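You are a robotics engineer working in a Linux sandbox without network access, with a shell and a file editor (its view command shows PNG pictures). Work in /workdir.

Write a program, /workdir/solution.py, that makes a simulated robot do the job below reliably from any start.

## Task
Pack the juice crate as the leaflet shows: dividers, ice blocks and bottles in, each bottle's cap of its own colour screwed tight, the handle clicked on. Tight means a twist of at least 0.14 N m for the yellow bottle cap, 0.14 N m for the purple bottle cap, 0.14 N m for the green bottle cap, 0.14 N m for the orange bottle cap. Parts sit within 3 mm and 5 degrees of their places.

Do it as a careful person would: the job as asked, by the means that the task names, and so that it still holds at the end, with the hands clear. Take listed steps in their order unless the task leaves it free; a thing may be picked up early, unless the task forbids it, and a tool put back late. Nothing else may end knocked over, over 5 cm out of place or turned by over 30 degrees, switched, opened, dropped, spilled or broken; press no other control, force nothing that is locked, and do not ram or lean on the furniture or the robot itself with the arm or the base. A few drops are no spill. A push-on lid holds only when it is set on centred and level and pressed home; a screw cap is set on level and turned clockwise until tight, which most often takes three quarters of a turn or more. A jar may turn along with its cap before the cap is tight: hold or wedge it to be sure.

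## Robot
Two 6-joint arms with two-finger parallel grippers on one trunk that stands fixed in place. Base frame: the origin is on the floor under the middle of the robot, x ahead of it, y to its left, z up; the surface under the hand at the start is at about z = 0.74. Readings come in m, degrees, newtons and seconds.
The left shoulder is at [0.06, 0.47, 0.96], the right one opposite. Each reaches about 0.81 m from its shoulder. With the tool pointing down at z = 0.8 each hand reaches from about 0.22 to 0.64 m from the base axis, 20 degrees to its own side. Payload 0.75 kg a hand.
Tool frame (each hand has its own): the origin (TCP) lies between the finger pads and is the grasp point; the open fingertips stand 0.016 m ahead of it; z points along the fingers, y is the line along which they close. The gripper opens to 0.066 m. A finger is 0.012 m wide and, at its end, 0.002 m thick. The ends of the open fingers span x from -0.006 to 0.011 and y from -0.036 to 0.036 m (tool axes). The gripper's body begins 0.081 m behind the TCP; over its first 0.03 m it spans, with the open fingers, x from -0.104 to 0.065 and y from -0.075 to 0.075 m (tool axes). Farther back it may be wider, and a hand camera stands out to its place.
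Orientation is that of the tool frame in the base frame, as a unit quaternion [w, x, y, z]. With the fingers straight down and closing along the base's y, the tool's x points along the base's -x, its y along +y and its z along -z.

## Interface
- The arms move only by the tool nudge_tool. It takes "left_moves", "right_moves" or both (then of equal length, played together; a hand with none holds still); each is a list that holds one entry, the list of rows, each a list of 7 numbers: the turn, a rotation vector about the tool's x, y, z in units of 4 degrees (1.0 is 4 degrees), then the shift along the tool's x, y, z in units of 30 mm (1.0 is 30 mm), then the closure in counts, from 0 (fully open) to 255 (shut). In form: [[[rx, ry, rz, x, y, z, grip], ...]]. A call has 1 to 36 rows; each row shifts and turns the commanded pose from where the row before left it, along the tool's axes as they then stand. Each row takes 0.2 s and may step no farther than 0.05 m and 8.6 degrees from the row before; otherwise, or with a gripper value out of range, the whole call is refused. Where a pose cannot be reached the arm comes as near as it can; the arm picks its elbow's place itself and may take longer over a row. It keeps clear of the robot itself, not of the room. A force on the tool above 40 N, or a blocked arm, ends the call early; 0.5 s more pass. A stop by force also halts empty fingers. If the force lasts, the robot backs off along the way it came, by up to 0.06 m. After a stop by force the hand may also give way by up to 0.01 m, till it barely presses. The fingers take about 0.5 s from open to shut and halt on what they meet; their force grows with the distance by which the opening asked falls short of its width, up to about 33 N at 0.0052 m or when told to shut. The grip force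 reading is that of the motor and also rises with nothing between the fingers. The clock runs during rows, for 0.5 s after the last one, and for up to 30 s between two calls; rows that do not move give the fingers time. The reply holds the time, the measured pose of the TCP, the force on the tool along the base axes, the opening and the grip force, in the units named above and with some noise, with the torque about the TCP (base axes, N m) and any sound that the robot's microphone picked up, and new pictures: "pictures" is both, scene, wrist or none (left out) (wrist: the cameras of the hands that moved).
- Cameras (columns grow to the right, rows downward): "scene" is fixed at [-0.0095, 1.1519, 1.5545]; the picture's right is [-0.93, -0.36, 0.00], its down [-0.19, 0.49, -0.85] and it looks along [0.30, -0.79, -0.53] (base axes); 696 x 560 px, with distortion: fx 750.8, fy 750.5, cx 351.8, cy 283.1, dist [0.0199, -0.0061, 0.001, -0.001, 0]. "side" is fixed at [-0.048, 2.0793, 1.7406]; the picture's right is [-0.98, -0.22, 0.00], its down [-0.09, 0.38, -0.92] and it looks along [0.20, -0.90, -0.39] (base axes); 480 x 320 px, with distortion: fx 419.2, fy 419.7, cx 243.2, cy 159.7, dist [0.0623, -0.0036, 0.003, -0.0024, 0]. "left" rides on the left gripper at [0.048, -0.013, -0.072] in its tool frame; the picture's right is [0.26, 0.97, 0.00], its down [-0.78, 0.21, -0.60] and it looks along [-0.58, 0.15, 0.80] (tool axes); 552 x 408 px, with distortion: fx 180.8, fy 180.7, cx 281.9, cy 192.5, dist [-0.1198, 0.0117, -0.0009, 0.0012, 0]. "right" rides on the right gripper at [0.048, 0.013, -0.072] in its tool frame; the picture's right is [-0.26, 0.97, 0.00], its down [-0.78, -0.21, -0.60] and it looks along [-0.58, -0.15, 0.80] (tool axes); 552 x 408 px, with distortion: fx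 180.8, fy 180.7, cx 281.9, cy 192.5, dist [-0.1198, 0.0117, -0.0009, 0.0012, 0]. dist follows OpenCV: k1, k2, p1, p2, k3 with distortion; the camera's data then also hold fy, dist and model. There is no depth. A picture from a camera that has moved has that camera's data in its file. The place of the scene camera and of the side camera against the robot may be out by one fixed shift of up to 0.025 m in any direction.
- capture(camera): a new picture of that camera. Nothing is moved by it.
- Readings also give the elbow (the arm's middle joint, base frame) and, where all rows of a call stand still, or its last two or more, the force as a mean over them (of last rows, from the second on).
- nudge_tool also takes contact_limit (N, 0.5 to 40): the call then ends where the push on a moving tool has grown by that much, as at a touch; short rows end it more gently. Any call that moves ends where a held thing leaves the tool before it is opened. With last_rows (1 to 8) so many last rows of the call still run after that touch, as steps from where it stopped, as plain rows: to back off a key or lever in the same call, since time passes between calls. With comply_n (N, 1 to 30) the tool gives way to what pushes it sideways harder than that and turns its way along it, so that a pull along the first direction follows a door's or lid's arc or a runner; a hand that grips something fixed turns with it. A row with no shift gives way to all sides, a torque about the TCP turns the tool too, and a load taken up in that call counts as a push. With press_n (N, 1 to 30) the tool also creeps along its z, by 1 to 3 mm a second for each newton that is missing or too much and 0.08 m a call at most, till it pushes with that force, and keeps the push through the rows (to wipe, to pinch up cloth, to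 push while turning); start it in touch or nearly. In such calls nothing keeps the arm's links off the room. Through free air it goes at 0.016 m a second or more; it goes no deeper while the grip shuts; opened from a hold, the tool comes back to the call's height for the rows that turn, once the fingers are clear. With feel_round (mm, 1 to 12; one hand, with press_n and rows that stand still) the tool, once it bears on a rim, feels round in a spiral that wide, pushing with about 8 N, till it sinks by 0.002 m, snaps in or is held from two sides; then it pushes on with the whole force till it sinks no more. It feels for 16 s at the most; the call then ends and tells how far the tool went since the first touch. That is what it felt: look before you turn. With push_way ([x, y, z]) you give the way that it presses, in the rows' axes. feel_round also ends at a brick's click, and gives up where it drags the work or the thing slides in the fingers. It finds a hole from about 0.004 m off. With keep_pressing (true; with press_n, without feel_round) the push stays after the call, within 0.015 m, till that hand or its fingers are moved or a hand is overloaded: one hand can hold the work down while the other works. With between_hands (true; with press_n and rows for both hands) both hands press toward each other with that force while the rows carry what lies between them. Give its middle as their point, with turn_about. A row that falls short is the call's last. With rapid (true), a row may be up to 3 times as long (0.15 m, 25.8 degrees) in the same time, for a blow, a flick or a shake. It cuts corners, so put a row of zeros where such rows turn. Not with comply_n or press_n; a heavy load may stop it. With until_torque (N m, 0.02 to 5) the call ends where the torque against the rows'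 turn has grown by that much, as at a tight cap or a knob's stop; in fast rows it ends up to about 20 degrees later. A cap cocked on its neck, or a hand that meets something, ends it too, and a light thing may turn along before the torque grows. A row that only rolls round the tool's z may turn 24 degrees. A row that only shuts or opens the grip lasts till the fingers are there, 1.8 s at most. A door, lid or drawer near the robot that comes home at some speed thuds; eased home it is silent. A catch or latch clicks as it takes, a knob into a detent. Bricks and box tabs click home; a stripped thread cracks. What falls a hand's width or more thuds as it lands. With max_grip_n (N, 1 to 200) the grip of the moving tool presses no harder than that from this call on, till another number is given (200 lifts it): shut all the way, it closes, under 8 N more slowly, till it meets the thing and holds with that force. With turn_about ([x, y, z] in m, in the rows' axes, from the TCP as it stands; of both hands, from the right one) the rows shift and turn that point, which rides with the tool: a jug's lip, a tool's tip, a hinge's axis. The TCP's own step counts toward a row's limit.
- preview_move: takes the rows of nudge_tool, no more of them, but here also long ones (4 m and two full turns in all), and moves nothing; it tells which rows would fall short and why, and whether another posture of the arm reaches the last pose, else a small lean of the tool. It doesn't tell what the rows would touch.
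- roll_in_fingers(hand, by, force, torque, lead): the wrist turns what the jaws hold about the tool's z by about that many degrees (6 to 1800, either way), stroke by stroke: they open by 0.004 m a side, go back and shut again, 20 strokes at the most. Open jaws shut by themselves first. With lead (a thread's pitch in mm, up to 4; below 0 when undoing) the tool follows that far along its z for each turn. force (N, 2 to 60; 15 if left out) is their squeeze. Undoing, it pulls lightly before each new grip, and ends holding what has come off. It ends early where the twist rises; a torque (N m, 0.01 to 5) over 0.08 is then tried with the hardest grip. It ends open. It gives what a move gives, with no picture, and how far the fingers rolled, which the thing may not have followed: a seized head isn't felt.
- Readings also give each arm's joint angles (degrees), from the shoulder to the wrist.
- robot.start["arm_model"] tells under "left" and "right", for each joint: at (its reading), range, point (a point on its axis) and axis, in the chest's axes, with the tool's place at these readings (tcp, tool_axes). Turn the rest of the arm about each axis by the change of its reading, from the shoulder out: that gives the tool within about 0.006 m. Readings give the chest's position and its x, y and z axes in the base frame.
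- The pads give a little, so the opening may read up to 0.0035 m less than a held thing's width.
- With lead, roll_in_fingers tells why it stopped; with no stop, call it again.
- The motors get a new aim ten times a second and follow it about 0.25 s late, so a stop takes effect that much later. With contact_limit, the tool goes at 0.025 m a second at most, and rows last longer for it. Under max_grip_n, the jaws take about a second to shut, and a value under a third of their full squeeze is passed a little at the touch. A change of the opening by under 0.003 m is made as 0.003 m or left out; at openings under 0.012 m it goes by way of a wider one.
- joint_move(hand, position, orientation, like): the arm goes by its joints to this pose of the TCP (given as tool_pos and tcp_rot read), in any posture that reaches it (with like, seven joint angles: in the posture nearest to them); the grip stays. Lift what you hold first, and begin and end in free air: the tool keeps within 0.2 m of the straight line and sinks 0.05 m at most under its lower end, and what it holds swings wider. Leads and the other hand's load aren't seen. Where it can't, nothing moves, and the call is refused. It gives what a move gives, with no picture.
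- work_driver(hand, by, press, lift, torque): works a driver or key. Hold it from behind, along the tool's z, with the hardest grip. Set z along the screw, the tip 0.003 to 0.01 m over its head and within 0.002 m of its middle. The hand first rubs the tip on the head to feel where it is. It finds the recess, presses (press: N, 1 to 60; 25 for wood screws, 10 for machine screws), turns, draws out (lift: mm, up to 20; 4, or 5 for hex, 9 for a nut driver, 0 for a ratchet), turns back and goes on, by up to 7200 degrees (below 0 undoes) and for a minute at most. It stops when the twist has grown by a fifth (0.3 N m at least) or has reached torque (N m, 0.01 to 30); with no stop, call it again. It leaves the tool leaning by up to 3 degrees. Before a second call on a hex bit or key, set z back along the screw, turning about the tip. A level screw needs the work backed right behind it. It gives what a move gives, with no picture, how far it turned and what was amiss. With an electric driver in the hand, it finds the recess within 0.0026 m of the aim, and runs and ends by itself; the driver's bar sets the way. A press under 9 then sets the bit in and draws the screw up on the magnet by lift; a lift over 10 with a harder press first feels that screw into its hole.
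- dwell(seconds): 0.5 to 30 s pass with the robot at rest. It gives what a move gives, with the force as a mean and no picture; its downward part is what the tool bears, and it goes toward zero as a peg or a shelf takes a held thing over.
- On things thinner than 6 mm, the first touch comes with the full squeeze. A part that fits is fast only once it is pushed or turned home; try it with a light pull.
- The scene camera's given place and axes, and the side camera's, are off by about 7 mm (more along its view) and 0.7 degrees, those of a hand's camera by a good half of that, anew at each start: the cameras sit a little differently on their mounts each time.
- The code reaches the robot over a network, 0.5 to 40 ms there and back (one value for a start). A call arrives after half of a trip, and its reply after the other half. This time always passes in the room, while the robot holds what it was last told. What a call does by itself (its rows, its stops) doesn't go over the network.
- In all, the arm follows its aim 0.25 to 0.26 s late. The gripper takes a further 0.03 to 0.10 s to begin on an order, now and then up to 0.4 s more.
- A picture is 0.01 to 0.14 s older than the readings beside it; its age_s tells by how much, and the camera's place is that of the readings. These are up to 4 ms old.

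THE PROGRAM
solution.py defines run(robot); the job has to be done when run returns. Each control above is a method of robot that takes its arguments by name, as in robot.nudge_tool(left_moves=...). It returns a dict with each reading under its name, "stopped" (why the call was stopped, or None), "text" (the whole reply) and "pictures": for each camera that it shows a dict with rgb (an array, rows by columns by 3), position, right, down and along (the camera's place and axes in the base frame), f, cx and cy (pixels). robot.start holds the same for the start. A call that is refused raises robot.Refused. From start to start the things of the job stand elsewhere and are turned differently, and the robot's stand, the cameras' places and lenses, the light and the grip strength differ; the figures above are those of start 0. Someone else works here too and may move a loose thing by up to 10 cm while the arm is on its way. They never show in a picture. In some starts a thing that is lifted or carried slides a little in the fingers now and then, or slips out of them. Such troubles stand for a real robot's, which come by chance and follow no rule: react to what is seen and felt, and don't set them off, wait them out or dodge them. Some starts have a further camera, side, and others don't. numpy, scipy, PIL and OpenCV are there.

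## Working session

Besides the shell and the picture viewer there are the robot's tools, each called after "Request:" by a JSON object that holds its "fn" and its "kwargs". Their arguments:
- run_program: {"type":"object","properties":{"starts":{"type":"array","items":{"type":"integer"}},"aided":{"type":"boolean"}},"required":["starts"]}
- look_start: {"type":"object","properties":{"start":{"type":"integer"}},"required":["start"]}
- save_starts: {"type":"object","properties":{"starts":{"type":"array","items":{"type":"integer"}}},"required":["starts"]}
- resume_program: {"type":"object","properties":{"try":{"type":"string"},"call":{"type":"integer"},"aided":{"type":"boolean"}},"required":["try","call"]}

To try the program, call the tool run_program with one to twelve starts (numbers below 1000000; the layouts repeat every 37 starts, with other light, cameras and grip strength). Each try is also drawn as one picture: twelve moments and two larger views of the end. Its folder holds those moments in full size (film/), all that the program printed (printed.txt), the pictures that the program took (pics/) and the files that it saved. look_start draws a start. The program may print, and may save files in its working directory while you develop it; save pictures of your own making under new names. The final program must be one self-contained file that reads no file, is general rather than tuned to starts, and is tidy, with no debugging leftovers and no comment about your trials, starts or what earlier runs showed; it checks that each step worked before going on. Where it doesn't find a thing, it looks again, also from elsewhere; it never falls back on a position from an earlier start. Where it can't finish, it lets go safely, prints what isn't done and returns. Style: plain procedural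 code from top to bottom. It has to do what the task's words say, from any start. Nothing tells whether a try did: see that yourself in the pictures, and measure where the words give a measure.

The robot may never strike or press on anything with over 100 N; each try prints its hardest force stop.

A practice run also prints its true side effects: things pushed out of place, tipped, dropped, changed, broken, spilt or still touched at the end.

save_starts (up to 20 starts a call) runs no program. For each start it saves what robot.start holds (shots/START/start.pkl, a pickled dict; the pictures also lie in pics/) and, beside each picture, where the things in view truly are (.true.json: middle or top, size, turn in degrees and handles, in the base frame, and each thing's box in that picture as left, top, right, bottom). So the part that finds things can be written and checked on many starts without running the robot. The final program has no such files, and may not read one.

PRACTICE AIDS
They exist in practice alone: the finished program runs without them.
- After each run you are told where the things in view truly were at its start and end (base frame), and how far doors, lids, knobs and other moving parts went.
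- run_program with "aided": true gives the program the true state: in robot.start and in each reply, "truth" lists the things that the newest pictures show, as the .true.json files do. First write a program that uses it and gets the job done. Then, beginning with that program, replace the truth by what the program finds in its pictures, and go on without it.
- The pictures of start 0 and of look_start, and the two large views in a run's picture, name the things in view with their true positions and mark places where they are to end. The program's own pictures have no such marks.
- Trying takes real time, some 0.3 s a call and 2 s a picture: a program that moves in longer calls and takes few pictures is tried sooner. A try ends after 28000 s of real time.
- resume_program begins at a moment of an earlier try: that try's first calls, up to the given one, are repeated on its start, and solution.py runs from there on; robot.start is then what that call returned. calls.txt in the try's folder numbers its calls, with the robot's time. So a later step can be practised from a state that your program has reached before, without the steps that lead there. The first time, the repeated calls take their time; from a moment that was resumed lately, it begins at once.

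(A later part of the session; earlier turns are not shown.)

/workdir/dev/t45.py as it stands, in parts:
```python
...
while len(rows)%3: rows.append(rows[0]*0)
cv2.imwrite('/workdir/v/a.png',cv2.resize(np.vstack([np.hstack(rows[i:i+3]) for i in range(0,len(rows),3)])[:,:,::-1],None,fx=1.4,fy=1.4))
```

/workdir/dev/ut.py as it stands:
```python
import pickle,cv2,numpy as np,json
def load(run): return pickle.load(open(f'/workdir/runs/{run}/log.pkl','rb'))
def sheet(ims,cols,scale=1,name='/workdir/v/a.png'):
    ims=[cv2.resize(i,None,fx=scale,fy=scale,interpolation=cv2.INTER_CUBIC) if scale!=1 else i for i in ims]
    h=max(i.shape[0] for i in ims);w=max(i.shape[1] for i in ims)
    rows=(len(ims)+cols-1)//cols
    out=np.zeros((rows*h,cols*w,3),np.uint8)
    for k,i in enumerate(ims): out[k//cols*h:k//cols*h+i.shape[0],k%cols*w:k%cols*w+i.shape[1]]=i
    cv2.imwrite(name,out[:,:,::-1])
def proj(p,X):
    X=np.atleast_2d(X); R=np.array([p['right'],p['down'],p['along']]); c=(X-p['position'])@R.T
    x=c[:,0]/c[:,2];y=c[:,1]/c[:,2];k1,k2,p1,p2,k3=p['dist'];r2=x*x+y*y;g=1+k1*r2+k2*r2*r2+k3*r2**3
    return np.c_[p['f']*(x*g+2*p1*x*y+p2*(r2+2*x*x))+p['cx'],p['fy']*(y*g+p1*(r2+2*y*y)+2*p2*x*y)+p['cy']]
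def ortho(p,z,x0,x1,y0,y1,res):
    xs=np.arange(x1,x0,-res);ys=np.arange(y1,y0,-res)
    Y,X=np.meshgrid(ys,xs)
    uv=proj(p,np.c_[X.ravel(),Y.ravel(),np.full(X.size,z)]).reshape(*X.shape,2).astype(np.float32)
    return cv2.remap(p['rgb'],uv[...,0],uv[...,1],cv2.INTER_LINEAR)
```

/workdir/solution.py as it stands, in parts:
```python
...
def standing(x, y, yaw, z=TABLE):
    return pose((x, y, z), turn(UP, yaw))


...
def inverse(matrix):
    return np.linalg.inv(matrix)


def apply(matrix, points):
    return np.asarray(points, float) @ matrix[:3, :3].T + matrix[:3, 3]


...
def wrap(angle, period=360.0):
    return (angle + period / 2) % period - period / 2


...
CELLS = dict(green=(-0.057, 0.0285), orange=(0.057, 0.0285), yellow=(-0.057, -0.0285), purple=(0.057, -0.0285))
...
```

```bash
cd /workdir/dev; rm -rf src_bak8; cp -r src src_bak8; cp final_solution.py final_solution_v7.py; python final.py; cp final_solution.py ../solution.py; md5sum ../solution.py; diff final_solution_v7.py final_solution.py | grep '^>' | cut -c1-140; python -m pyflakes ../solution.py 2>&1 | head; awk 'length>120' ../solution.py | wc -l
```

```text
unused top ['run'] lines 2370
undefined set()
73b2af734c031dcc3150a09686a604a9  ../solution.py
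> TABLE_END = 0.6                # farther than this to either side, a wall may stand
> def wall_risk(points):
>     """The cost of having each set of points out at an end of the table."""
>     return (np.maximum(np.abs(points[..., 1]).max(-1) - TABLE_END, 0) / 0.02) ** 2
> 
> 
>     cost = (4 * ramp(leaflet_gap(points), 0, -0.02) + 2 * ramp(stand_gap(points), 0.02, 0) + wall_risk(points)
>         cost += np.sum(0.05 + ramp(gaps, 0.028, 0) ** 2 + 30 * ramp(gaps, 0.006, -0.01) + wall_risk(swept) / 4
> # A thing that has fallen may also be taken farther down its body, and an ice block across its corners.
> LYING_HOLDS = dict(
>     ice=[((0, 0, 80), range(45, 360, 90), 58, 3)] + [((0, 0, z), LENGTHWISE + CROSSWISE, 47, 8) for z in (30, 55)],
>     bottle=[((0, 0, z), LENGTHWISE + CROSSWISE, 48, 11) for z in (30, 52)])
> 
>     and a cost."""
>         ways = ways + LYING_HOLDS.get(thing['kind'], [])
> def barred(blockers, staying):
>     """The cost of having things in the way that are named as staying."""
>     return np.array([np.inf if any(thing['name'] in staying for thing in things) else 0 for things in blockers])
> 
> 
> def best_plan(thing, targets, costs=None, start=None, staying=()):
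>     taking += barred(in_way, staying) + [hold['cost'] for hold in holds]
>                 leaving += barred(beside, staying)
>     return [np.min(hand_cost(spot @ tools, holds, 0.008, obstacles(thing))[0] + [hold['cost'] for hold in holds]
> def aside_plan(thing, avoid=(), staying=()):
>     plan = best_plan(thing, *free_spots(thing, avoid), staying=staying)
>     costs = np.repeat(np.add(costs, righting_costs(thing, spots)), len(rolls))
>     return best_plan(thing, targets, costs, staying=staying)
>         raise failure(goal, 'the %s arm was stopped on its way' % hand['name'])
> def try_aside(thing, avoid=(), staying=()):
>     """Stand a thing on a free spot that is within easy reach, and tell whether there was a way. What is in the way
>     goes first, but for the things named as staying. What cannot go has to stay too."""
>     for _ in range(7):
>         plan = aside_plan(thing, avoid, staying) if len(staying) < 4 else None
>         if plan is None:
>         if not plan['blockers']:
>             take(plan['hand'], thing, plan['hold'])
>             put_down(plan['hand'], plan['target'])
>             if not has_fallen(thing):
>                 return True
>         elif not try_aside(plan['blockers'][0], [*avoid, *zones_of(thing, plan)], [*staying, thing['name']]):
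>             staying = [*staying, plan['blockers'][0]['name']]
>     return False
> 
> 
> def set_aside(thing, avoid=()):
>     if not try_aside(thing, avoid):
>         raise Trouble('there is no way to set the %s aside' % thing['name'])
>               and top_of(thing) < TABLE + 0.06 and is_close(thing, crate['pose']) and not aside_plan(thing)]
>     fetched, staying = False, []
>         plan = best_plan(thing, [base['pose'] @ seat for seat in seats], staying=staying)
>             if not try_aside(plan['blockers'][0], zones_of(thing, plan)):
>                 staying.append(plan['blockers'][0]['name'])
>                 print('Trying again, as %s.' % reason)
>             for hand in HANDS.values() if attempt > 2 else ():
>                 clear_the_way(hand)
python3.13: No module named pyflakes
0
```

Request:
{"fn": "run_program", "kwargs": {"starts": [200,201,202,203,204,205,206,207,208,209,210,211]}}

```text
start 200: the program ran to its end; ended at 1513 s after 599 calls; force stops 0; side effects: none; picture: runs/041_start200/film.png
truly, at the start (base frame, m): juice crate middle [0.41, -0.062, 0.78], turned -101.0 degrees; short divider middle [0.518, 0.181, 0.775], turned -86.0 degrees; short divider middle [0.56, 0.184, 0.775], turned -86.0 degrees; long divider middle [0.602, 0.187, 0.775], turned -86.0 degrees; ice block middle [0.565, -0.023, 0.792], turned -146.0 degrees; ice block middle [0.302, 0.235, 0.792], turned 70.0 degrees; lemon juice bottle middle [0.529, -0.26, 0.8], turned 24.0 degrees; beetroot juice bottle middle [0.361, -0.303, 0.8], turned -68.0 degrees; apple juice bottle middle [0.467, -0.596, 0.8], turned 175.0 degrees; carrot juice bottle middle [0.552, -0.127, 0.8], turned 4.0 degrees; yellow bottle cap middle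 [0.285, -0.425, 0.748], turned -3.0 degrees; purple bottle cap middle [0.516, -0.369, 0.748], turned -91.0 degrees; green bottle cap middle [0.251, 0.021, 0.748], turned 37.0 degrees; orange bottle cap middle [0.24, -0.278, 0.748], turned -131.0 degrees; carrying handle middle [0.437, 0.351, 0.804], turned 18.0 degrees; divider rack middle [0.56, 0.184, 0.751], turned -86.0 degrees
truly, at the end (base frame, m): juice crate middle [0.356, 0.006, 0.78], turned -104.0 degrees; short divider middle [0.362, 0.033, 0.777], turned -14.0 degrees; short divider middle [0.349, -0.021, 0.777], turned -14.0 degrees; long divider middle [0.355, 0.006, 0.777], turned -104.0 degrees; ice block middle [0.328, 0.013, 0.8], turned -104.0 degrees; ice block middle [0.384, -0.001, 0.8], turned 76.0 degrees; lemon juice bottle middle [0.341, 0.067, 0.808], turned 75.0 degrees; beetroot juice bottle middle [0.313, -0.042, 0.808], turned 164.0 degrees; apple juice bottle middle [0.397, 0.054, 0.808], turned -14.0 degrees; carrot juice bottle middle [0.369, -0.056, 0.808], turned 75.0 degrees; yellow bottle cap middle [0.341, 0.067, 0.863], turned -73.0 degrees; purple bottle cap middle [0.313, -0.042, 0.863], turned -164.0 degrees; green bottle cap middle [0.397, 0.054, 0.863], turned -93.0 degrees; orange bottle cap middle [0.369, -0.056, 0.863], turned 38.0 degrees; carrying handle middle [0.356, 0.006, 0.87], turned -104.0 degrees; divider rack middle [0.56, 0.184, 0.751], turned -86.0 degrees
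Trying again, as the first ice block has slipped out.

start 201: the program ran to its end; ended at 1505 s after 602 calls; force stops 0; side effects: none; picture: runs/041_start201/film.png
truly, at the start (base frame, m): juice crate middle [0.564, -0.091, 0.78], turned -89.0 degrees; short divider middle [0.456, 0.183, 0.775], turned -57.0 degrees; short divider middle [0.491, 0.206, 0.775], turned -57.0 degrees; long divider middle [0.526, 0.229, 0.775], turned -57.0 degrees; ice block middle [0.428, -0.065, 0.792], turned 48.0 degrees; ice block middle [0.344, 0.045, 0.792], turned -14.0 degrees; lemon juice bottle middle [0.469, -0.478, 0.8], turned 96.0 degrees; beetroot juice bottle middle [0.681, -0.062, 0.8], turned 123.0 degrees; apple juice bottle middle [0.673, -0.296, 0.8], turned -63.0 degrees; carrot juice bottle middle [0.484, -0.336, 0.8], turned -41.0 degrees; yellow bottle cap middle [0.379, -0.442, 0.748], turned 72.0 degrees; purple bottle cap middle [0.597, -0.289, 0.748], turned 152.0 degrees; green bottle cap middle [0.46, 0.079, 0.748], turned 175.0 degrees; orange bottle cap middle [0.362, -0.167, 0.748], turned -111.0 degrees; carrying handle middle [0.484, 0.371, 0.804], turned 19.0 degrees; divider rack middle [0.491, 0.206, 0.751], turned -57.0 degrees
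truly, at the end (base frame, m): juice crate middle [0.386, 0.009, 0.78], turned -97.0 degrees; short divider middle [0.39, 0.036, 0.777], turned -7.0 degrees; short divider middle [0.382, -0.019, 0.777], turned -7.0 degrees; long divider middle [0.387, 0.009, 0.777], turned -97.0 degrees; ice block middle [0.359, 0.012, 0.8], turned 172.0 degrees; ice block middle [0.415, 0.004, 0.8], turned -97.0 degrees; lemon juice bottle middle [0.407, -0.049, 0.808], turned 171.0 degrees; beetroot juice bottle middle [0.422, 0.061, 0.808], turned -100.0 degrees; apple juice bottle middle [0.349, -0.041, 0.808], turned -7.0 degrees; carrot juice bottle middle [0.366, 0.068, 0.808], turned -9.0 degrees; yellow bottle cap middle [0.407, -0.049, 0.863], turned 8.0 degrees; purple bottle cap middle [0.422, 0.061, 0.863], turned 113.0 degrees; green bottle cap middle [0.349, -0.041, 0.864], turned 83.0 degrees; orange bottle cap middle [0.366, 0.068, 0.863], turned 170.0 degrees; carrying handle middle [0.386, 0.009, 0.87], turned -98.0 degrees; divider rack middle [0.491, 0.206, 0.751], turned -57.0 degrees

start 202: the program ran to its end; ended at 1313 s after 519 calls; force stops 0; side effects: none; picture: runs/041_start202/film.png
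truly, at the start (base frame, m): juice crate middle [0.456, -0.032, 0.78], turned 75.0 degrees; short divider middle [0.392, 0.224, 0.775], turned -109.0 degrees; short divider middle [0.431, 0.21, 0.775], turned -109.0 degrees; long divider middle [0.471, 0.196, 0.775], turned -109.0 degrees; ice block middle [0.285, 0.215, 0.792], turned -88.0 degrees; ice block middle [0.309, 0.296, 0.792], turned -72.0 degrees; lemon juice bottle middle [0.377, -0.286, 0.8], turned 62.0 degrees; beetroot juice bottle middle [0.528, -0.459, 0.8], turned 168.0 degrees; apple juice bottle middle [0.289, -0.52, 0.8], turned 145.0 degrees; carrot juice bottle middle [0.476, -0.322, 0.8], turned -165.0 degrees; yellow bottle cap middle [0.3, -0.077, 0.748], turned 23.0 degrees; purple bottle cap middle [0.294, -0.315, 0.748], turned 4.0 degrees; green bottle cap middle [0.29, -0.215, 0.748], turned 39.0 degrees; orange bottle cap middle [0.463, -0.231, 0.748], turned -96.0 degrees; carrying handle middle [0.371, 0.418, 0.804], turned 30.0 degrees; divider rack middle [0.431, 0.21, 0.751], turned -109.0 degrees
truly, at the end (base frame, m): juice crate middle [0.335, 0.013, 0.78], turned 53.0 degrees; short divider middle [0.352, 0.035, 0.777], turned -37.0 degrees; short divider middle [0.318, -0.01, 0.777], turned -37.0 degrees; long divider middle [0.336, 0.012, 0.777], turned -127.0 degrees; ice block middle [0.313, 0.029, 0.8], turned -37.0 degrees; ice block middle [0.359, -0.005, 0.8], turned -36.0 degrees; lemon juice bottle middle [0.324, -0.049, 0.808], turned 54.0 degrees; beetroot juice bottle middle [0.393, 0.04, 0.808], turned -128.0 degrees; apple juice bottle middle [0.278, -0.016, 0.808], turned -125.0 degrees; carrot juice bottle middle [0.346, 0.074, 0.808], turned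 -126.0 degrees; yellow bottle cap middle [0.324, -0.049, 0.863], turned 22.0 degrees; purple bottle cap middle [0.393, 0.04, 0.863], turned 136.0 degrees; green bottle cap middle [0.278, -0.016, 0.863], turned 67.0 degrees; orange bottle cap middle [0.346, 0.074, 0.863], turned -159.0 degrees; carrying handle middle [0.335, 0.013, 0.87], turned -127.0 degrees; divider rack middle [0.432, 0.209, 0.751], turned -109.0 degrees
Trying again, as the first ice block has slipped out.
Trying again, as the purple cap is not where it was.

start 203: the program ran to its end; ended at 1426 s after 602 calls; force stops 0; side effects: none; picture: runs/041_start203/film.png
truly, at the start (base frame, m): juice crate middle [0.525, 0.029, 0.78], turned -156.0 degrees; short divider middle [0.52, 0.303, 0.775], turned -113.0 degrees; short divider middle [0.559, 0.287, 0.775], turned -113.0 degrees; long divider middle [0.598, 0.271, 0.775], turned -113.0 degrees; ice block middle [0.337, 0.021, 0.792], turned 32.0 degrees; ice block middle [0.353, 0.306, 0.792], turned -43.0 degrees; lemon juice bottle middle [0.445, -0.146, 0.8], turned 123.0 degrees; beetroot juice bottle middle [0.693, -0.213, 0.8], turned 157.0 degrees; apple juice bottle middle [0.599, -0.233, 0.8], turned -5.0 degrees; carrot juice bottle middle [0.316, -0.089, 0.8], turned 82.0 degrees; yellow bottle cap middle [0.356, -0.304, 0.748], turned -23.0 degrees; purple bottle cap middle [0.352, -0.212, 0.748], turned 124.0 degrees; green bottle cap middle [0.396, 0.234, 0.748], turned 179.0 degrees; orange bottle cap middle [0.388, -0.462, 0.748], turned 125.0 degrees; carrying handle middle [0.499, 0.415, 0.804], turned -7.0 degrees; divider rack middle [0.559, 0.287, 0.751], turned -113.0 degrees
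truly, at the end (base frame, m): juice crate middle [0.346, 0.007, 0.78], turned -118.0 degrees; short divider middle [0.359, 0.032, 0.777], turned 152.0 degrees; short divider middle [0.333, -0.018, 0.777], turned 152.0 degrees; long divider middle [0.346, 0.007, 0.777], turned 62.0 degrees; ice block middle [0.372, -0.006, 0.8], turned 62.0 degrees; ice block middle [0.321, 0.019, 0.8], turned 62.0 degrees; lemon juice bottle middle [0.345, -0.056, 0.808], turned 153.0 degrees; beetroot juice bottle middle [0.398, 0.043, 0.808], turned 152.0 degrees; apple juice bottle middle [0.293, -0.028, 0.808], turned -28.0 degrees; carrot juice bottle middle [0.347, 0.07, 0.808], turned 152.0 degrees; yellow bottle cap middle [0.345, -0.056, 0.863], turned -46.0 degrees; purple bottle cap middle [0.398, 0.043, 0.863], turned -142.0 degrees; green bottle cap middle [0.293, -0.028, 0.863], turned 35.0 degrees; orange bottle cap middle [0.347, 0.07, 0.863], turned -110.0 degrees; carrying handle middle [0.346, 0.007, 0.87], turned -118.0 degrees; divider rack middle [0.558, 0.288, 0.751], turned -113.0 degrees
Trying again, as the purple bottle is not where it was.

start 204: the program ran to its end; ended at 1328 s after 539 calls; force stops 0; side effects: none; picture: runs/041_start204/film.png
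truly, at the start (base frame, m): juice crate middle [0.497, 0.021, 0.78], turned -95.0 degrees; short divider middle [0.453, 0.291, 0.775], turned -85.0 degrees; short divider middle [0.495, 0.295, 0.775], turned -85.0 degrees; long divider middle [0.537, 0.298, 0.775], turned -85.0 degrees; ice block middle [0.335, 0.248, 0.792], turned 40.0 degrees; ice block middle [0.363, 0.134, 0.792], turned 43.0 degrees; lemon juice bottle middle [0.537, -0.247, 0.8], turned 16.0 degrees; beetroot juice bottle middle [0.483, -0.163, 0.8], turned 51.0 degrees; apple juice bottle middle [0.556, -0.37, 0.8], turned -93.0 degrees; carrot juice bottle middle [0.396, -0.302, 0.8], turned 53.0 degrees; yellow bottle cap middle [0.58, -0.155, 0.748], turned 171.0 degrees; purple bottle cap middle [0.652, -0.059, 0.748], turned -93.0 degrees; green bottle cap middle [0.36, -0.063, 0.748], turned 45.0 degrees; orange bottle cap middle [0.361, -0.202, 0.748], turned 100.0 degrees; carrying handle middle [0.554, 0.467, 0.804], turned 5.0 degrees; divider rack middle [0.495, 0.295, 0.751], turned -85.0 degrees
truly, at the end (base frame, m): juice crate middle [0.354, 0.009, 0.78], turned -103.0 degrees; short divider middle [0.36, 0.037, 0.777], turned -13.0 degrees; short divider middle [0.348, -0.018, 0.777], turned -13.0 degrees; long divider middle [0.354, 0.009, 0.777], turned -103.0 degrees; ice block middle [0.327, 0.016, 0.8], turned 167.0 degrees; ice block middle [0.383, 0.004, 0.8], turned 78.0 degrees; lemon juice bottle middle [0.37, -0.051, 0.808], turned 78.0 degrees; beetroot juice bottle middle [0.394, 0.059, 0.808], turned -11.0 degrees; apple juice bottle middle [0.312, -0.039, 0.808], turned -103.0 degrees; carrot juice bottle middle [0.338, 0.071, 0.808], turned 167.0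 degrees; yellow bottle cap middle [0.37, -0.051, 0.863], turned 166.0 degrees; purple bottle cap middle [0.394, 0.059, 0.863], turned 19.0 degrees; green bottle cap middle [0.312, -0.039, 0.863], turned -23.0 degrees; orange bottle cap middle [0.338, 0.071, 0.863], turned -178.0 degrees; carrying handle middle [0.354, 0.009, 0.87], turned -103.0 degrees; divider rack middle [0.493, 0.295, 0.751], turned -85.0 degrees

start 205: the program ran to its end; ended at 1338 s after 549 calls; force stops 0; side effects: none; picture: runs/041_start205/film.png
truly, at the start (base frame, m): juice crate middle [0.508, -0.026, 0.78], turned -85.0 degrees; short divider middle [0.477, 0.242, 0.775], turned -90.0 degrees; short divider middle [0.519, 0.242, 0.775], turned -90.0 degrees; long divider middle [0.561, 0.243, 0.775], turned -90.0 degrees; ice block middle [0.372, -0.172, 0.792], turned -12.0 degrees; ice block middle [0.314, 0.26, 0.792], turned -20.0 degrees; lemon juice bottle middle [0.619, -0.238, 0.8], turned 55.0 degrees; beetroot juice bottle middle [0.676, -0.43, 0.8], turned -147.0 degrees; apple juice bottle middle [0.449, -0.377, 0.8], turned -70.0 degrees; carrot juice bottle middle [0.319, -0.338, 0.8], turned -76.0 degrees; yellow bottle cap middle [0.524, -0.211, 0.748], turned 72.0 degrees; purple bottle cap middle [0.448, -0.238, 0.748], turned 36.0 degrees; green bottle cap middle [0.367, 0.119, 0.748], turned 10.0 degrees; orange bottle cap middle [0.364, 0.026, 0.748], turned 73.0 degrees; carrying handle middle [0.448, 0.414, 0.804], turned 3.0 degrees; divider rack middle [0.519, 0.242, 0.751], turned -90.0 degrees
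truly, at the end (base frame, m): juice crate middle [0.351, 0.012, 0.78], turned -107.0 degrees; short divider middle [0.359, 0.039, 0.777], turned -17.0 degrees; short divider middle [0.343, -0.015, 0.777], turned -17.0 degrees; long divider middle [0.351, 0.012, 0.777], turned -107.0 degrees; ice block middle [0.323, 0.022, 0.8], turned -16.0 degrees; ice block middle [0.378, 0.005, 0.8], turned -16.0 degrees; lemon juice bottle middle [0.342, 0.075, 0.808], turned 74.0 degrees; beetroot juice bottle middle [0.307, -0.035, 0.808], turned -109.0 degrees; apple juice bottle middle [0.394, 0.056, 0.808], turned -107.0 degrees; carrot juice bottle middle [0.361, -0.05, 0.808], turned -19.0 degrees; yellow bottle cap middle [0.342, 0.075, 0.863], turned 120.0 degrees; purple bottle cap middle [0.307, -0.035, 0.863], turned 22.0 degrees; green bottle cap middle [0.394, 0.056, 0.863], turned -77.0 degrees; orange bottle cap middle [0.361, -0.05, 0.863], turned 147.0 degrees; carrying handle middle [0.351, 0.012, 0.87], turned -107.0 degrees; divider rack middle [0.518, 0.243, 0.751], turned -90.0 degrees

start 206: the program ran to its end; ended at 1297 s after 496 calls; force stops 0; side effects: none; picture: runs/041_start206/film.png
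truly, at the start (base frame, m): juice crate middle [0.484, 0.04, 0.78], turned -114.0 degrees; short divider middle [0.567, 0.275, 0.775], turned -111.0 degrees; short divider middle [0.607, 0.26, 0.775], turned -111.0 degrees; long divider middle [0.646, 0.245, 0.775], turned -111.0 degrees; ice block middle [0.602, 0.499, 0.792], turned -64.0 degrees; ice block middle [0.385, 0.267, 0.792], turned -51.0 degrees; lemon juice bottle middle [0.477, -0.369, 0.8], turned -87.0 degrees; beetroot juice bottle middle [0.564, -0.25, 0.8], turned 169.0 degrees; apple juice bottle middle [0.643, -0.039, 0.8], turned 169.0 degrees; carrot juice bottle middle [0.58, -0.338, 0.8], turned 159.0 degrees; yellow bottle cap middle [0.363, -0.273, 0.748], turned -102.0 degrees; purple bottle cap middle [0.481, -0.145, 0.748], turned -23.0 degrees; green bottle cap middle [0.404, 0.362, 0.748], turned 171.0 degrees; orange bottle cap middle [0.337, -0.453, 0.748], turned -166.0 degrees; carrying handle middle [0.404, 0.421, 0.804], turned 1.0 degrees
truly, at the end (base frame, m): juice crate middle [0.349, 0.01, 0.78], turned -109.0 degrees; short divider middle [0.358, 0.037, 0.777], turned -19.0 degrees; short divider middle [0.34, -0.016, 0.777], turned -19.0 degrees; long divider middle [0.349, 0.01, 0.777], turned 71.0 degrees; ice block middle [0.376, 0.002, 0.8], turned -108.0 degrees; ice block middle [0.322, 0.019, 0.8], turned 71.0 degrees; lemon juice bottle middle [0.358, -0.053, 0.808], turned -19.0 degrees; beetroot juice bottle middle [0.395, 0.057, 0.808], turned 161.0 degrees; apple juice bottle middle [0.303, -0.032, 0.808], turned -108.0 degrees; carrot juice bottle middle [0.34, 0.073, 0.808], turned 159.0 degrees; yellow bottle cap middle [0.358, -0.053, 0.863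], turned -27.0 degrees; purple bottle cap middle [0.395, 0.057, 0.863], turned -57.0 degrees; green bottle cap middle [0.303, -0.032, 0.863], turned 10.0 degrees; orange bottle cap middle [0.34, 0.073, 0.863], turned 148.0 degrees; carrying handle middle [0.349, 0.01, 0.87], turned -109.0 degrees; divider rack middle [0.602, 0.26, 0.751], turned -111.0 degrees
Trying again, as the purple cap is not where it was.
Trying again, as the purple cap is not where it was.

start 207: the program ran to its end; ended at 1445 s after 566 calls; force stops 0; side effects: none; picture: runs/041_start207/film.png
truly, at the start (base frame, m): juice crate middle [0.514, -0.019, 0.78], turned -161.0 degrees; short divider middle [0.552, 0.278, 0.775], turned -107.0 degrees; short divider middle [0.592, 0.266, 0.775], turned -107.0 degrees; long divider middle [0.632, 0.253, 0.775], turned -107.0 degrees; ice block middle [0.335, 0.184, 0.792], turned -100.0 degrees; ice block middle [0.336, 0.277, 0.792], turned 6.0 degrees; lemon juice bottle middle [0.492, -0.332, 0.8], turned 96.0 degrees; beetroot juice bottle middle [0.585, -0.278, 0.8], turned 31.0 degrees; apple juice bottle middle [0.408, -0.343, 0.8], turned -177.0 degrees; carrot juice bottle middle [0.609, -0.186, 0.8], turned 179.0 degrees; yellow bottle cap middle [0.4, -0.2, 0.748], turned 132.0 degrees; purple bottle cap middle [0.318, -0.387, 0.748], turned -36.0 degrees; green bottle cap middle [0.418, 0.266, 0.748], turned -47.0 degrees; orange bottle cap middle [0.282, -0.247, 0.748], turned -65.0 degrees; carrying handle middle [0.436, 0.472, 0.804], turned -7.0 degrees; divider rack middle [0.592, 0.266, 0.751], turned -107.0 degrees
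truly, at the end (base frame, m): juice crate middle [0.351, 0.012, 0.78], turned -116.0 degrees; short divider middle [0.364, 0.037, 0.777], turned -26.0 degrees; short divider middle [0.339, -0.014, 0.777], turned 154.0 degrees; long divider middle [0.352, 0.011, 0.777], turned -116.0 degrees; ice block middle [0.326, 0.023, 0.8], turned -25.0 degrees; ice block middle [0.378, -0.002, 0.8], turned 66.0 degrees; lemon juice bottle middle [0.353, -0.052, 0.808], turned 153.0 degrees; beetroot juice bottle middle [0.402, 0.051, 0.808], turned 66.0 degrees; apple juice bottle middle [0.302, -0.028, 0.808], turned -114.0 degrees; carrot juice bottle middle [0.35, 0.074, 0.808], turned -116.0 degrees; yellow bottle cap middle [0.353, -0.052, 0.863], turned 143.0 degrees; purple bottle cap middle [0.402, 0.051, 0.863], turned -91.0 degrees; green bottle cap middle [0.302, -0.028, 0.863], turned -69.0 degrees; orange bottle cap middle [0.35, 0.074, 0.863], turned -147.0 degrees; carrying handle middle [0.351, 0.012, 0.87], turned -116.0 degrees; divider rack middle [0.591, 0.268, 0.751], turned -105.0 degrees

start 208: the program ran to its end; ended at 1434 s after 528 calls; force stops 0; side effects: none; picture: runs/041_start208/film.png
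truly, at the start (base frame, m): juice crate middle [0.502, 0.02, 0.78], turned -90.0 degrees; short divider middle [0.493, 0.251, 0.775], turned -95.0 degrees; short divider middle [0.535, 0.247, 0.775], turned -95.0 degrees; long divider middle [0.576, 0.243, 0.775], turned -95.0 degrees; ice block middle [0.348, 0.246, 0.792], turned -104.0 degrees; ice block middle [0.4, 0.35, 0.792], turned 22.0 degrees; lemon juice bottle middle [0.519, -0.19, 0.8], turned -112.0 degrees; beetroot juice bottle middle [0.615, -0.035, 0.8], turned 48.0 degrees; apple juice bottle middle [0.528, -0.338, 0.8], turned 23.0 degrees; carrot juice bottle middle [0.338, -0.449, 0.8], turned 17.0 degrees; yellow bottle cap middle [0.409, -0.233, 0.748], turned -62.0 degrees; purple bottle cap middle [0.319, 0.125, 0.748], turned -63.0 degrees; green bottle cap middle [0.312, 0.386, 0.748], turned 36.0 degrees; orange bottle cap middle [0.308, -0.082, 0.748], turned 113.0 degrees; carrying handle middle [0.592, 0.381, 0.804], turned 12.0 degrees; divider rack middle [0.535, 0.247, 0.751], turned -95.0 degrees
truly, at the end (base frame, m): juice crate middle [0.353, 0.02, 0.78], turned -129.0 degrees; short divider middle [0.37, 0.042, 0.777], turned -39.0 degrees; short divider middle [0.335, -0.002, 0.777], turned 141.0 degrees; long divider middle [0.353, 0.02, 0.777], turned -129.0 degrees; ice block middle [0.331, 0.038, 0.8], turned -39.0 degrees; ice block middle [0.376, 0.003, 0.8], turned -39.0 degrees; lemon juice bottle middle [0.341, -0.041, 0.808], turned -129.0 degrees; beetroot juice bottle middle [0.413, 0.046, 0.808], turned 51.0 degrees; apple juice bottle middle [0.296, -0.006, 0.808], turned 52.0 degrees; carrot juice bottle middle [0.367, 0.081, 0.808], turned -38.0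 degrees; yellow bottle cap middle [0.341, -0.041, 0.863], turned -66.0 degrees; purple bottle cap middle [0.413, 0.046, 0.863], turned -129.0 degrees; green bottle cap middle [0.296, -0.006, 0.863], turned -162.0 degrees; orange bottle cap middle [0.367, 0.081, 0.863], turned 50.0 degrees; carrying handle middle [0.353, 0.02, 0.87], turned -129.0 degrees; divider rack middle [0.534, 0.247, 0.751], turned -96.0 degrees

start 209: the program ran to its end; ended at 1365 s after 549 calls; force stops 0; side effects: none; picture: runs/041_start209/film.png
truly, at the start (base frame, m): juice crate middle [0.562, 0.024, 0.78], turned 159.0 degrees; short divider middle [0.562, 0.206, 0.775], turned -71.0 degrees; short divider middle [0.602, 0.22, 0.775], turned -71.0 degrees; long divider middle [0.641, 0.234, 0.775], turned -71.0 degrees; ice block middle [0.504, 0.354, 0.792], turned -111.0 degrees; ice block middle [0.475, 0.272, 0.792], turned -137.0 degrees; lemon juice bottle middle [0.357, -0.398, 0.8], turned 91.0 degrees; beetroot juice bottle middle [0.578, -0.131, 0.8], turned 176.0 degrees; apple juice bottle middle [0.484, -0.41, 0.8], turned 39.0 degrees; carrot juice bottle middle [0.486, -0.305, 0.8], turned -24.0 degrees; yellow bottle cap middle [0.48, 0.173, 0.748], turned -9.0 degrees; purple bottle cap middle [0.654, -0.175, 0.748], turned 16.0 degrees; green bottle cap middle [0.349, -0.045, 0.748], turned 116.0 degrees; orange bottle cap middle [0.498, -0.21, 0.748], turned 41.0 degrees; carrying handle middle [0.536, 0.476, 0.804], turned 12.0 degrees
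truly, at the end (base frame, m): juice crate middle [0.397, 0.005, 0.78], turned 83.0 degrees; short divider middle [0.401, 0.033, 0.777], turned -7.0 degrees; short divider middle [0.393, -0.023, 0.777], turned -7.0 degrees; long divider middle [0.396, 0.005, 0.777], turned -97.0 degrees; ice block middle [0.37, 0.008, 0.8], turned -97.0 degrees; ice block middle [0.427, 0.001, 0.8], turned -98.0 degrees; lemon juice bottle middle [0.376, 0.064, 0.808], turned 82.0 degrees; beetroot juice bottle middle [0.361, -0.049, 0.808], turned 172.0 degrees; apple juice bottle middle [0.434, 0.055, 0.808], turned -8.0 degrees; carrot juice bottle middle [0.419, -0.055, 0.808], turned -8.0 degrees; yellow bottle cap middle [0.376, 0.064, 0.863], turned -42.0 degrees; purple bottle cap middle [0.361, -0.049, 0.863], turned 44.0 degrees; green bottle cap middle [0.434, 0.055, 0.863], turned -158.0 degrees; orange bottle cap middle [0.419, -0.055, 0.863], turned 67.0 degrees; carrying handle middle [0.397, 0.005, 0.87], turned -97.0 degrees

start 210: the program ran to its end; ended at 1339 s after 538 calls; force stops 0; side effects: none; picture: runs/041_start210/film.png
truly, at the start (base frame, m): juice crate middle [0.484, -0.019, 0.78], turned -80.0 degrees; short divider middle [0.546, 0.212, 0.775], turned -56.0 degrees; short divider middle [0.581, 0.236, 0.775], turned -56.0 degrees; long divider middle [0.616, 0.259, 0.775], turned -56.0 degrees; ice block middle [0.432, 0.22, 0.792], turned 11.0 degrees; ice block middle [0.317, 0.135, 0.792], turned 103.0 degrees; lemon juice bottle middle [0.483, -0.441, 0.8], turned 148.0 degrees; beetroot juice bottle middle [0.623, -0.218, 0.8], turned -45.0 degrees; apple juice bottle middle [0.33, -0.217, 0.8], turned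 -124.0 degrees; carrot juice bottle middle [0.461, -0.22, 0.8], turned 24.0 degrees; yellow bottle cap middle [0.318, 0.019, 0.748], turned 25.0 degrees; purple bottle cap middle [0.635, -0.102, 0.748], turned -43.0 degrees; green bottle cap middle [0.327, 0.283, 0.748], turned -47.0 degrees; orange bottle cap middle [0.37, -0.392, 0.748], turned -174.0 degrees; carrying handle middle [0.489, 0.438, 0.804], turned -34.0 degrees
truly, at the end (base frame, m): juice crate middle [0.357, 0.003, 0.78], turned -107.0 degrees; short divider middle [0.365, 0.03, 0.777], turned -17.0 degrees; short divider middle [0.349, -0.023, 0.777], turned -17.0 degrees; long divider middle [0.356, 0.004, 0.777], turned -107.0 degrees; ice block middle [0.385, -0.005, 0.8], turned -17.0 degrees; ice block middle [0.331, 0.011, 0.8], turned 73.0 degrees; lemon juice bottle middle [0.346, 0.065, 0.808], turned 162.0 degrees; beetroot juice bottle middle [0.312, -0.042, 0.808], turned -20.0 degrees; apple juice bottle middle [0.4, 0.049, 0.808], turned 165.0 degrees; carrot juice bottle middle [0.369, -0.059, 0.808], turned 71.0 degrees; yellow bottle cap middle [0.346, 0.065, 0.863], turned -74.0 degrees; purple bottle cap middle [0.312, -0.042, 0.863], turned -59.0 degrees; green bottle cap middle [0.4, 0.049, 0.863], turned -59.0 degrees; orange bottle cap middle [0.369, -0.059, 0.863], turned -96.0 degrees; carrying handle middle [0.357, 0.003, 0.87], turned -107.0 degrees; divider rack middle [0.58, 0.235, 0.751], turned -56.0 degrees
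Trying again, as the yellow cap is not where it was.

start 211: the program ran to its end; ended at 1263 s after 506 calls; force stops 0; side effects: none; picture: runs/041_start211/film.png
truly, at the start (base frame, m): juice crate middle [0.374, 0.002, 0.78], turned -9.0 degrees; short divider middle [0.441, 0.295, 0.775], turned -74.0 degrees; short divider middle [0.482, 0.306, 0.775], turned -74.0 degrees; long divider middle [0.522, 0.318, 0.775], turned -74.0 degrees; ice block middle [0.48, 0.158, 0.792], turned 129.0 degrees; ice block middle [0.3, 0.238, 0.792], turned -1.0 degrees; lemon juice bottle middle [0.386, -0.294, 0.8], turned -50.0 degrees; beetroot juice bottle middle [0.304, -0.133, 0.8], turned -73.0 degrees; apple juice bottle middle [0.659, -0.198, 0.8], turned -166.0 degrees; carrot juice bottle middle [0.39, -0.155, 0.8], turned 132.0 degrees; yellow bottle cap middle [0.384, 0.177, 0.748], turned -79.0 degrees; purple bottle cap middle [0.279, -0.275, 0.748], turned -83.0 degrees; green bottle cap middle [0.312, 0.326, 0.748], turned -166.0 degrees; orange bottle cap middle [0.561, -0.19, 0.748], turned -131.0 degrees; carrying handle middle [0.417, 0.474, 0.804], turned 14.0 degrees; divider rack middle [0.482, 0.306, 0.751], turned -74.0 degrees
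truly, at the end (base frame, m): juice crate middle [0.338, 0.008, 0.78], turned -105.0 degrees; short divider middle [0.345, 0.035, 0.777], turned -15.0 degrees; short divider middle [0.331, -0.019, 0.777], turned -15.0 degrees; long divider middle [0.337, 0.008, 0.777], turned -105.0 degrees; ice block middle [0.311, 0.014, 0.8], turned -104.0 degrees; ice block middle [0.366, 0.0, 0.8], turned 76.0 degrees; lemon juice bottle middle [0.325, 0.07, 0.808], turned -105.0 degrees; beetroot juice bottle middle [0.295, -0.038, 0.808], turned 166.0 degrees; apple juice bottle middle [0.38, 0.055, 0.808], turned -102.0 degrees; carrot juice bottle middle [0.351, -0.055, 0.808], turned 164.0 degrees; yellow bottle cap middle [0.325, 0.07, 0.863], turned 1.0 degrees; purple bottle cap middle [0.295, -0.038, 0.863], turned 28.0 degrees; green bottle cap middle [0.38, 0.055, 0.863], turned 95.0 degrees; orange bottle cap middle [0.351, -0.055, 0.863], turned -171.0 degrees; carrying handle middle [0.338, 0.008, 0.87], turned -105.0 degrees; divider rack middle [0.48, 0.306, 0.751], turned -74.0 degrees
```

```bash
cd /workdir/dev; cat > t48.py <<'EOF'
from lib import *
# crate, short, short, long, ice, ice, yellow, purple, green, orange, handle: x y (mm), turn
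D={200:"356 6 -104;362 33 -14;349 -21 -14;355 6 -104;328 13 -104;384 -1 76;341 67 75;313 -42 164;397 54 -14;369 -56 75;356 6 -104",
201:"386 9 -97;390 36 -7;382 -19 -7;387 9 -97;359 12 172;415 4 -97;407 -49 171;422 61 -100;349 -41 -7;366 68 -9;386 9 -98",
202:"335 13 53;352 35 -37;318 -10 -37;336 12 -127;313 29 -37;359 -5 -36;324 -49 54;393 40 -128;278 -16 -125;346 74 -126;335 13 -127",
203:"346 7 -118;359 32 152;333 -18 152;346 7 62;372 -6 62;321 19 62;345 -56 153;398 43 152;293 -28 -28;347 70 152;346 7 -118",
204:"354 9 -103;360 37 -13;348 -18 -13;354 9 -103;327 16 167;383 4 78;370 -51 78;394 59 -11;312 -39 -103;338 71 167;354 9 -103",
205:"351 12 -107;359 39 -17;343 -15 -17;351 12 -107;323 22 -16;378 5 -16;342 75 74;307 -35 -109;394 56 -107;361 -50 -19;351 12 -107",
206:"349 10 -109;358 37 -19;340 -16 -19;349 10 71;376 2 -108;322 19 71;358 -53 -19;395 57 161;303 -32 -108;340 73 159;349 10 -109",
207:"351 12 -116;364 37 -26;339 -14 154;352 11 -116;326 23 -25;378 -2 66;353 -52 153;402 51 66;302 -28 -114;350 74 -116;351 12 -116",
208:"353 20 -129;370 42 -39;335 -2 141;353 20 -129;331 38 -39;376 3 -39;341 -41 -129;413 46 51;296 -6 52;367 81 -38;353 20 -129",
209:"397 5 83;401 33 -7;393 -23 -7;396 5 -97;370 8 -97;427 1 -98;376 64 82;361 -49 172;434 55 -8;419 -55 -8;397 5 -97",
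210:"357 3 -107;365 30 -17;349 -23 -17;356 4 -107;385 -5 -17;331 11 73;346 65 162;312 -42 -20;400 49 165;369 -59 71;357 3 -107",
211:"338 8 -105;345 35 -15;331 -19 -15;337 8 -105;311 14 -104;366 0 76;325 70 -105;295 -38 166;380 55 -102;351 -55 164;338 8 -105"}
S=np.array([(0,0),(.0285,0),(-.0285,0),(0,.0285),(0,-.0285)]+list(CELLS.values()));print(CELLS)
for k,s in D.items():
    R=np.array([x.split() for x in s.split(';')],float);C=standing(*R[0,:2]*1e-3,R[0,2]);P=apply(inverse(C),np.c_[R[1:,:2]*1e-3,np.zeros(10)])[:,:2]
    d=np.linalg.norm(P[:,None]-S,axis=2).min(1)*1e3;a=np.abs([wrap(y-R[0,2],90) for y in R[1:,2]])
    print(k,'max %.1f mm %.0f deg'%(d.max(),a.max()),'Y P G O cells',[''.join('+' if v>0 else '-' for v in p) for p in P[5:9]])
ims=[]
for k in D:
    f=sorted(glob.glob('/workdir/runs/041_start%d/pics/*.png'%k))[-1];im=np.clip(cv2.imread(f)*1.4,0,255).astype(np.uint8)[:300,110:450];im=np.ascontiguousarray(im);cv2.putText(im,str(k),(4,16),0,0.6,(0,255,255),1);ims.append(im)
cv2.imwrite('/workdir/v/a.png',np.vstack([np.hstack(ims[i:i+4]) for i in range(0,12,4)]))
EOF
python t48.py; md5sum ../solution.py ../runs/041_start211/solution.py; grep -n "note(\|checkpoint\|traceback\|open(\|truth\|pickle" ../solution.py; head -20 ../solution.py
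```

```text
{'green': (-0.057, 0.0285), 'orange': (0.057, 0.0285), 'yellow': (-0.057, -0.0285), 'purple': (0.057, -0.0285)}
200 max 1.7 mm 2 deg Y P G O cells ['--', '+-', '-+', '++']
201 max 3.6 mm 3 deg Y P G O cells ['++', '-+', '+-', '--']
202 max 1.8 mm 2 deg Y P G O cells ['--', '+-', '-+', '++']
203 max 2.2 mm 1 deg Y P G O cells ['++', '-+', '+-', '--']
204 max 2.2 mm 2 deg Y P G O cells ['++', '-+', '+-', '--']
205 max 2.4 mm 2 deg Y P G O cells ['--', '+-', '-+', '++']
206 max 2.7 mm 2 deg Y P G O cells ['++', '-+', '+-', '--']
207 max 2.0 mm 2 deg Y P G O cells ['++', '-+', '+-', '--']
208 max 2.1 mm 1 deg Y P G O cells ['++', '-+', '+-', '--']
209 max 3.6 mm 1 deg Y P G O cells ['++', '-+', '+-', '--']
210 max 1.6 mm 3 deg Y P G O cells ['--', '+-', '-+', '++']
211 max 1.8 mm 3 deg Y P G O cells ['--', '+-', '-+', '++']
73b2af734c031dcc3150a09686a604a9  ../solution.py
73b2af734c031dcc3150a09686a604a9  ../runs/041_start211/solution.py
"""Packs the juice crate: dividers, ice blocks, bottles, caps and handle.

The hand cameras find every part by its colour and measure it by fitting a model to its edges. The same
fits calibrate the arms as they go. Lengths are in metres and angles in degrees; a pose is a 4 x 4 matrix.
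"""
from itertools import product

import cv2
import numpy as np
from scipy.linalg import block_diag
from scipy.ndimage import map_coordinates
from scipy.spatial.transform import Rotation

TABLE = 0.74
AHEAD, ACROSS, UP = np.eye(3)

HANDS = {}      # by name: what is known of each arm
THINGS = {}     # by name: what is known of each part
WORLD = {}      # the robot, the table, and the covariance of all estimates
```

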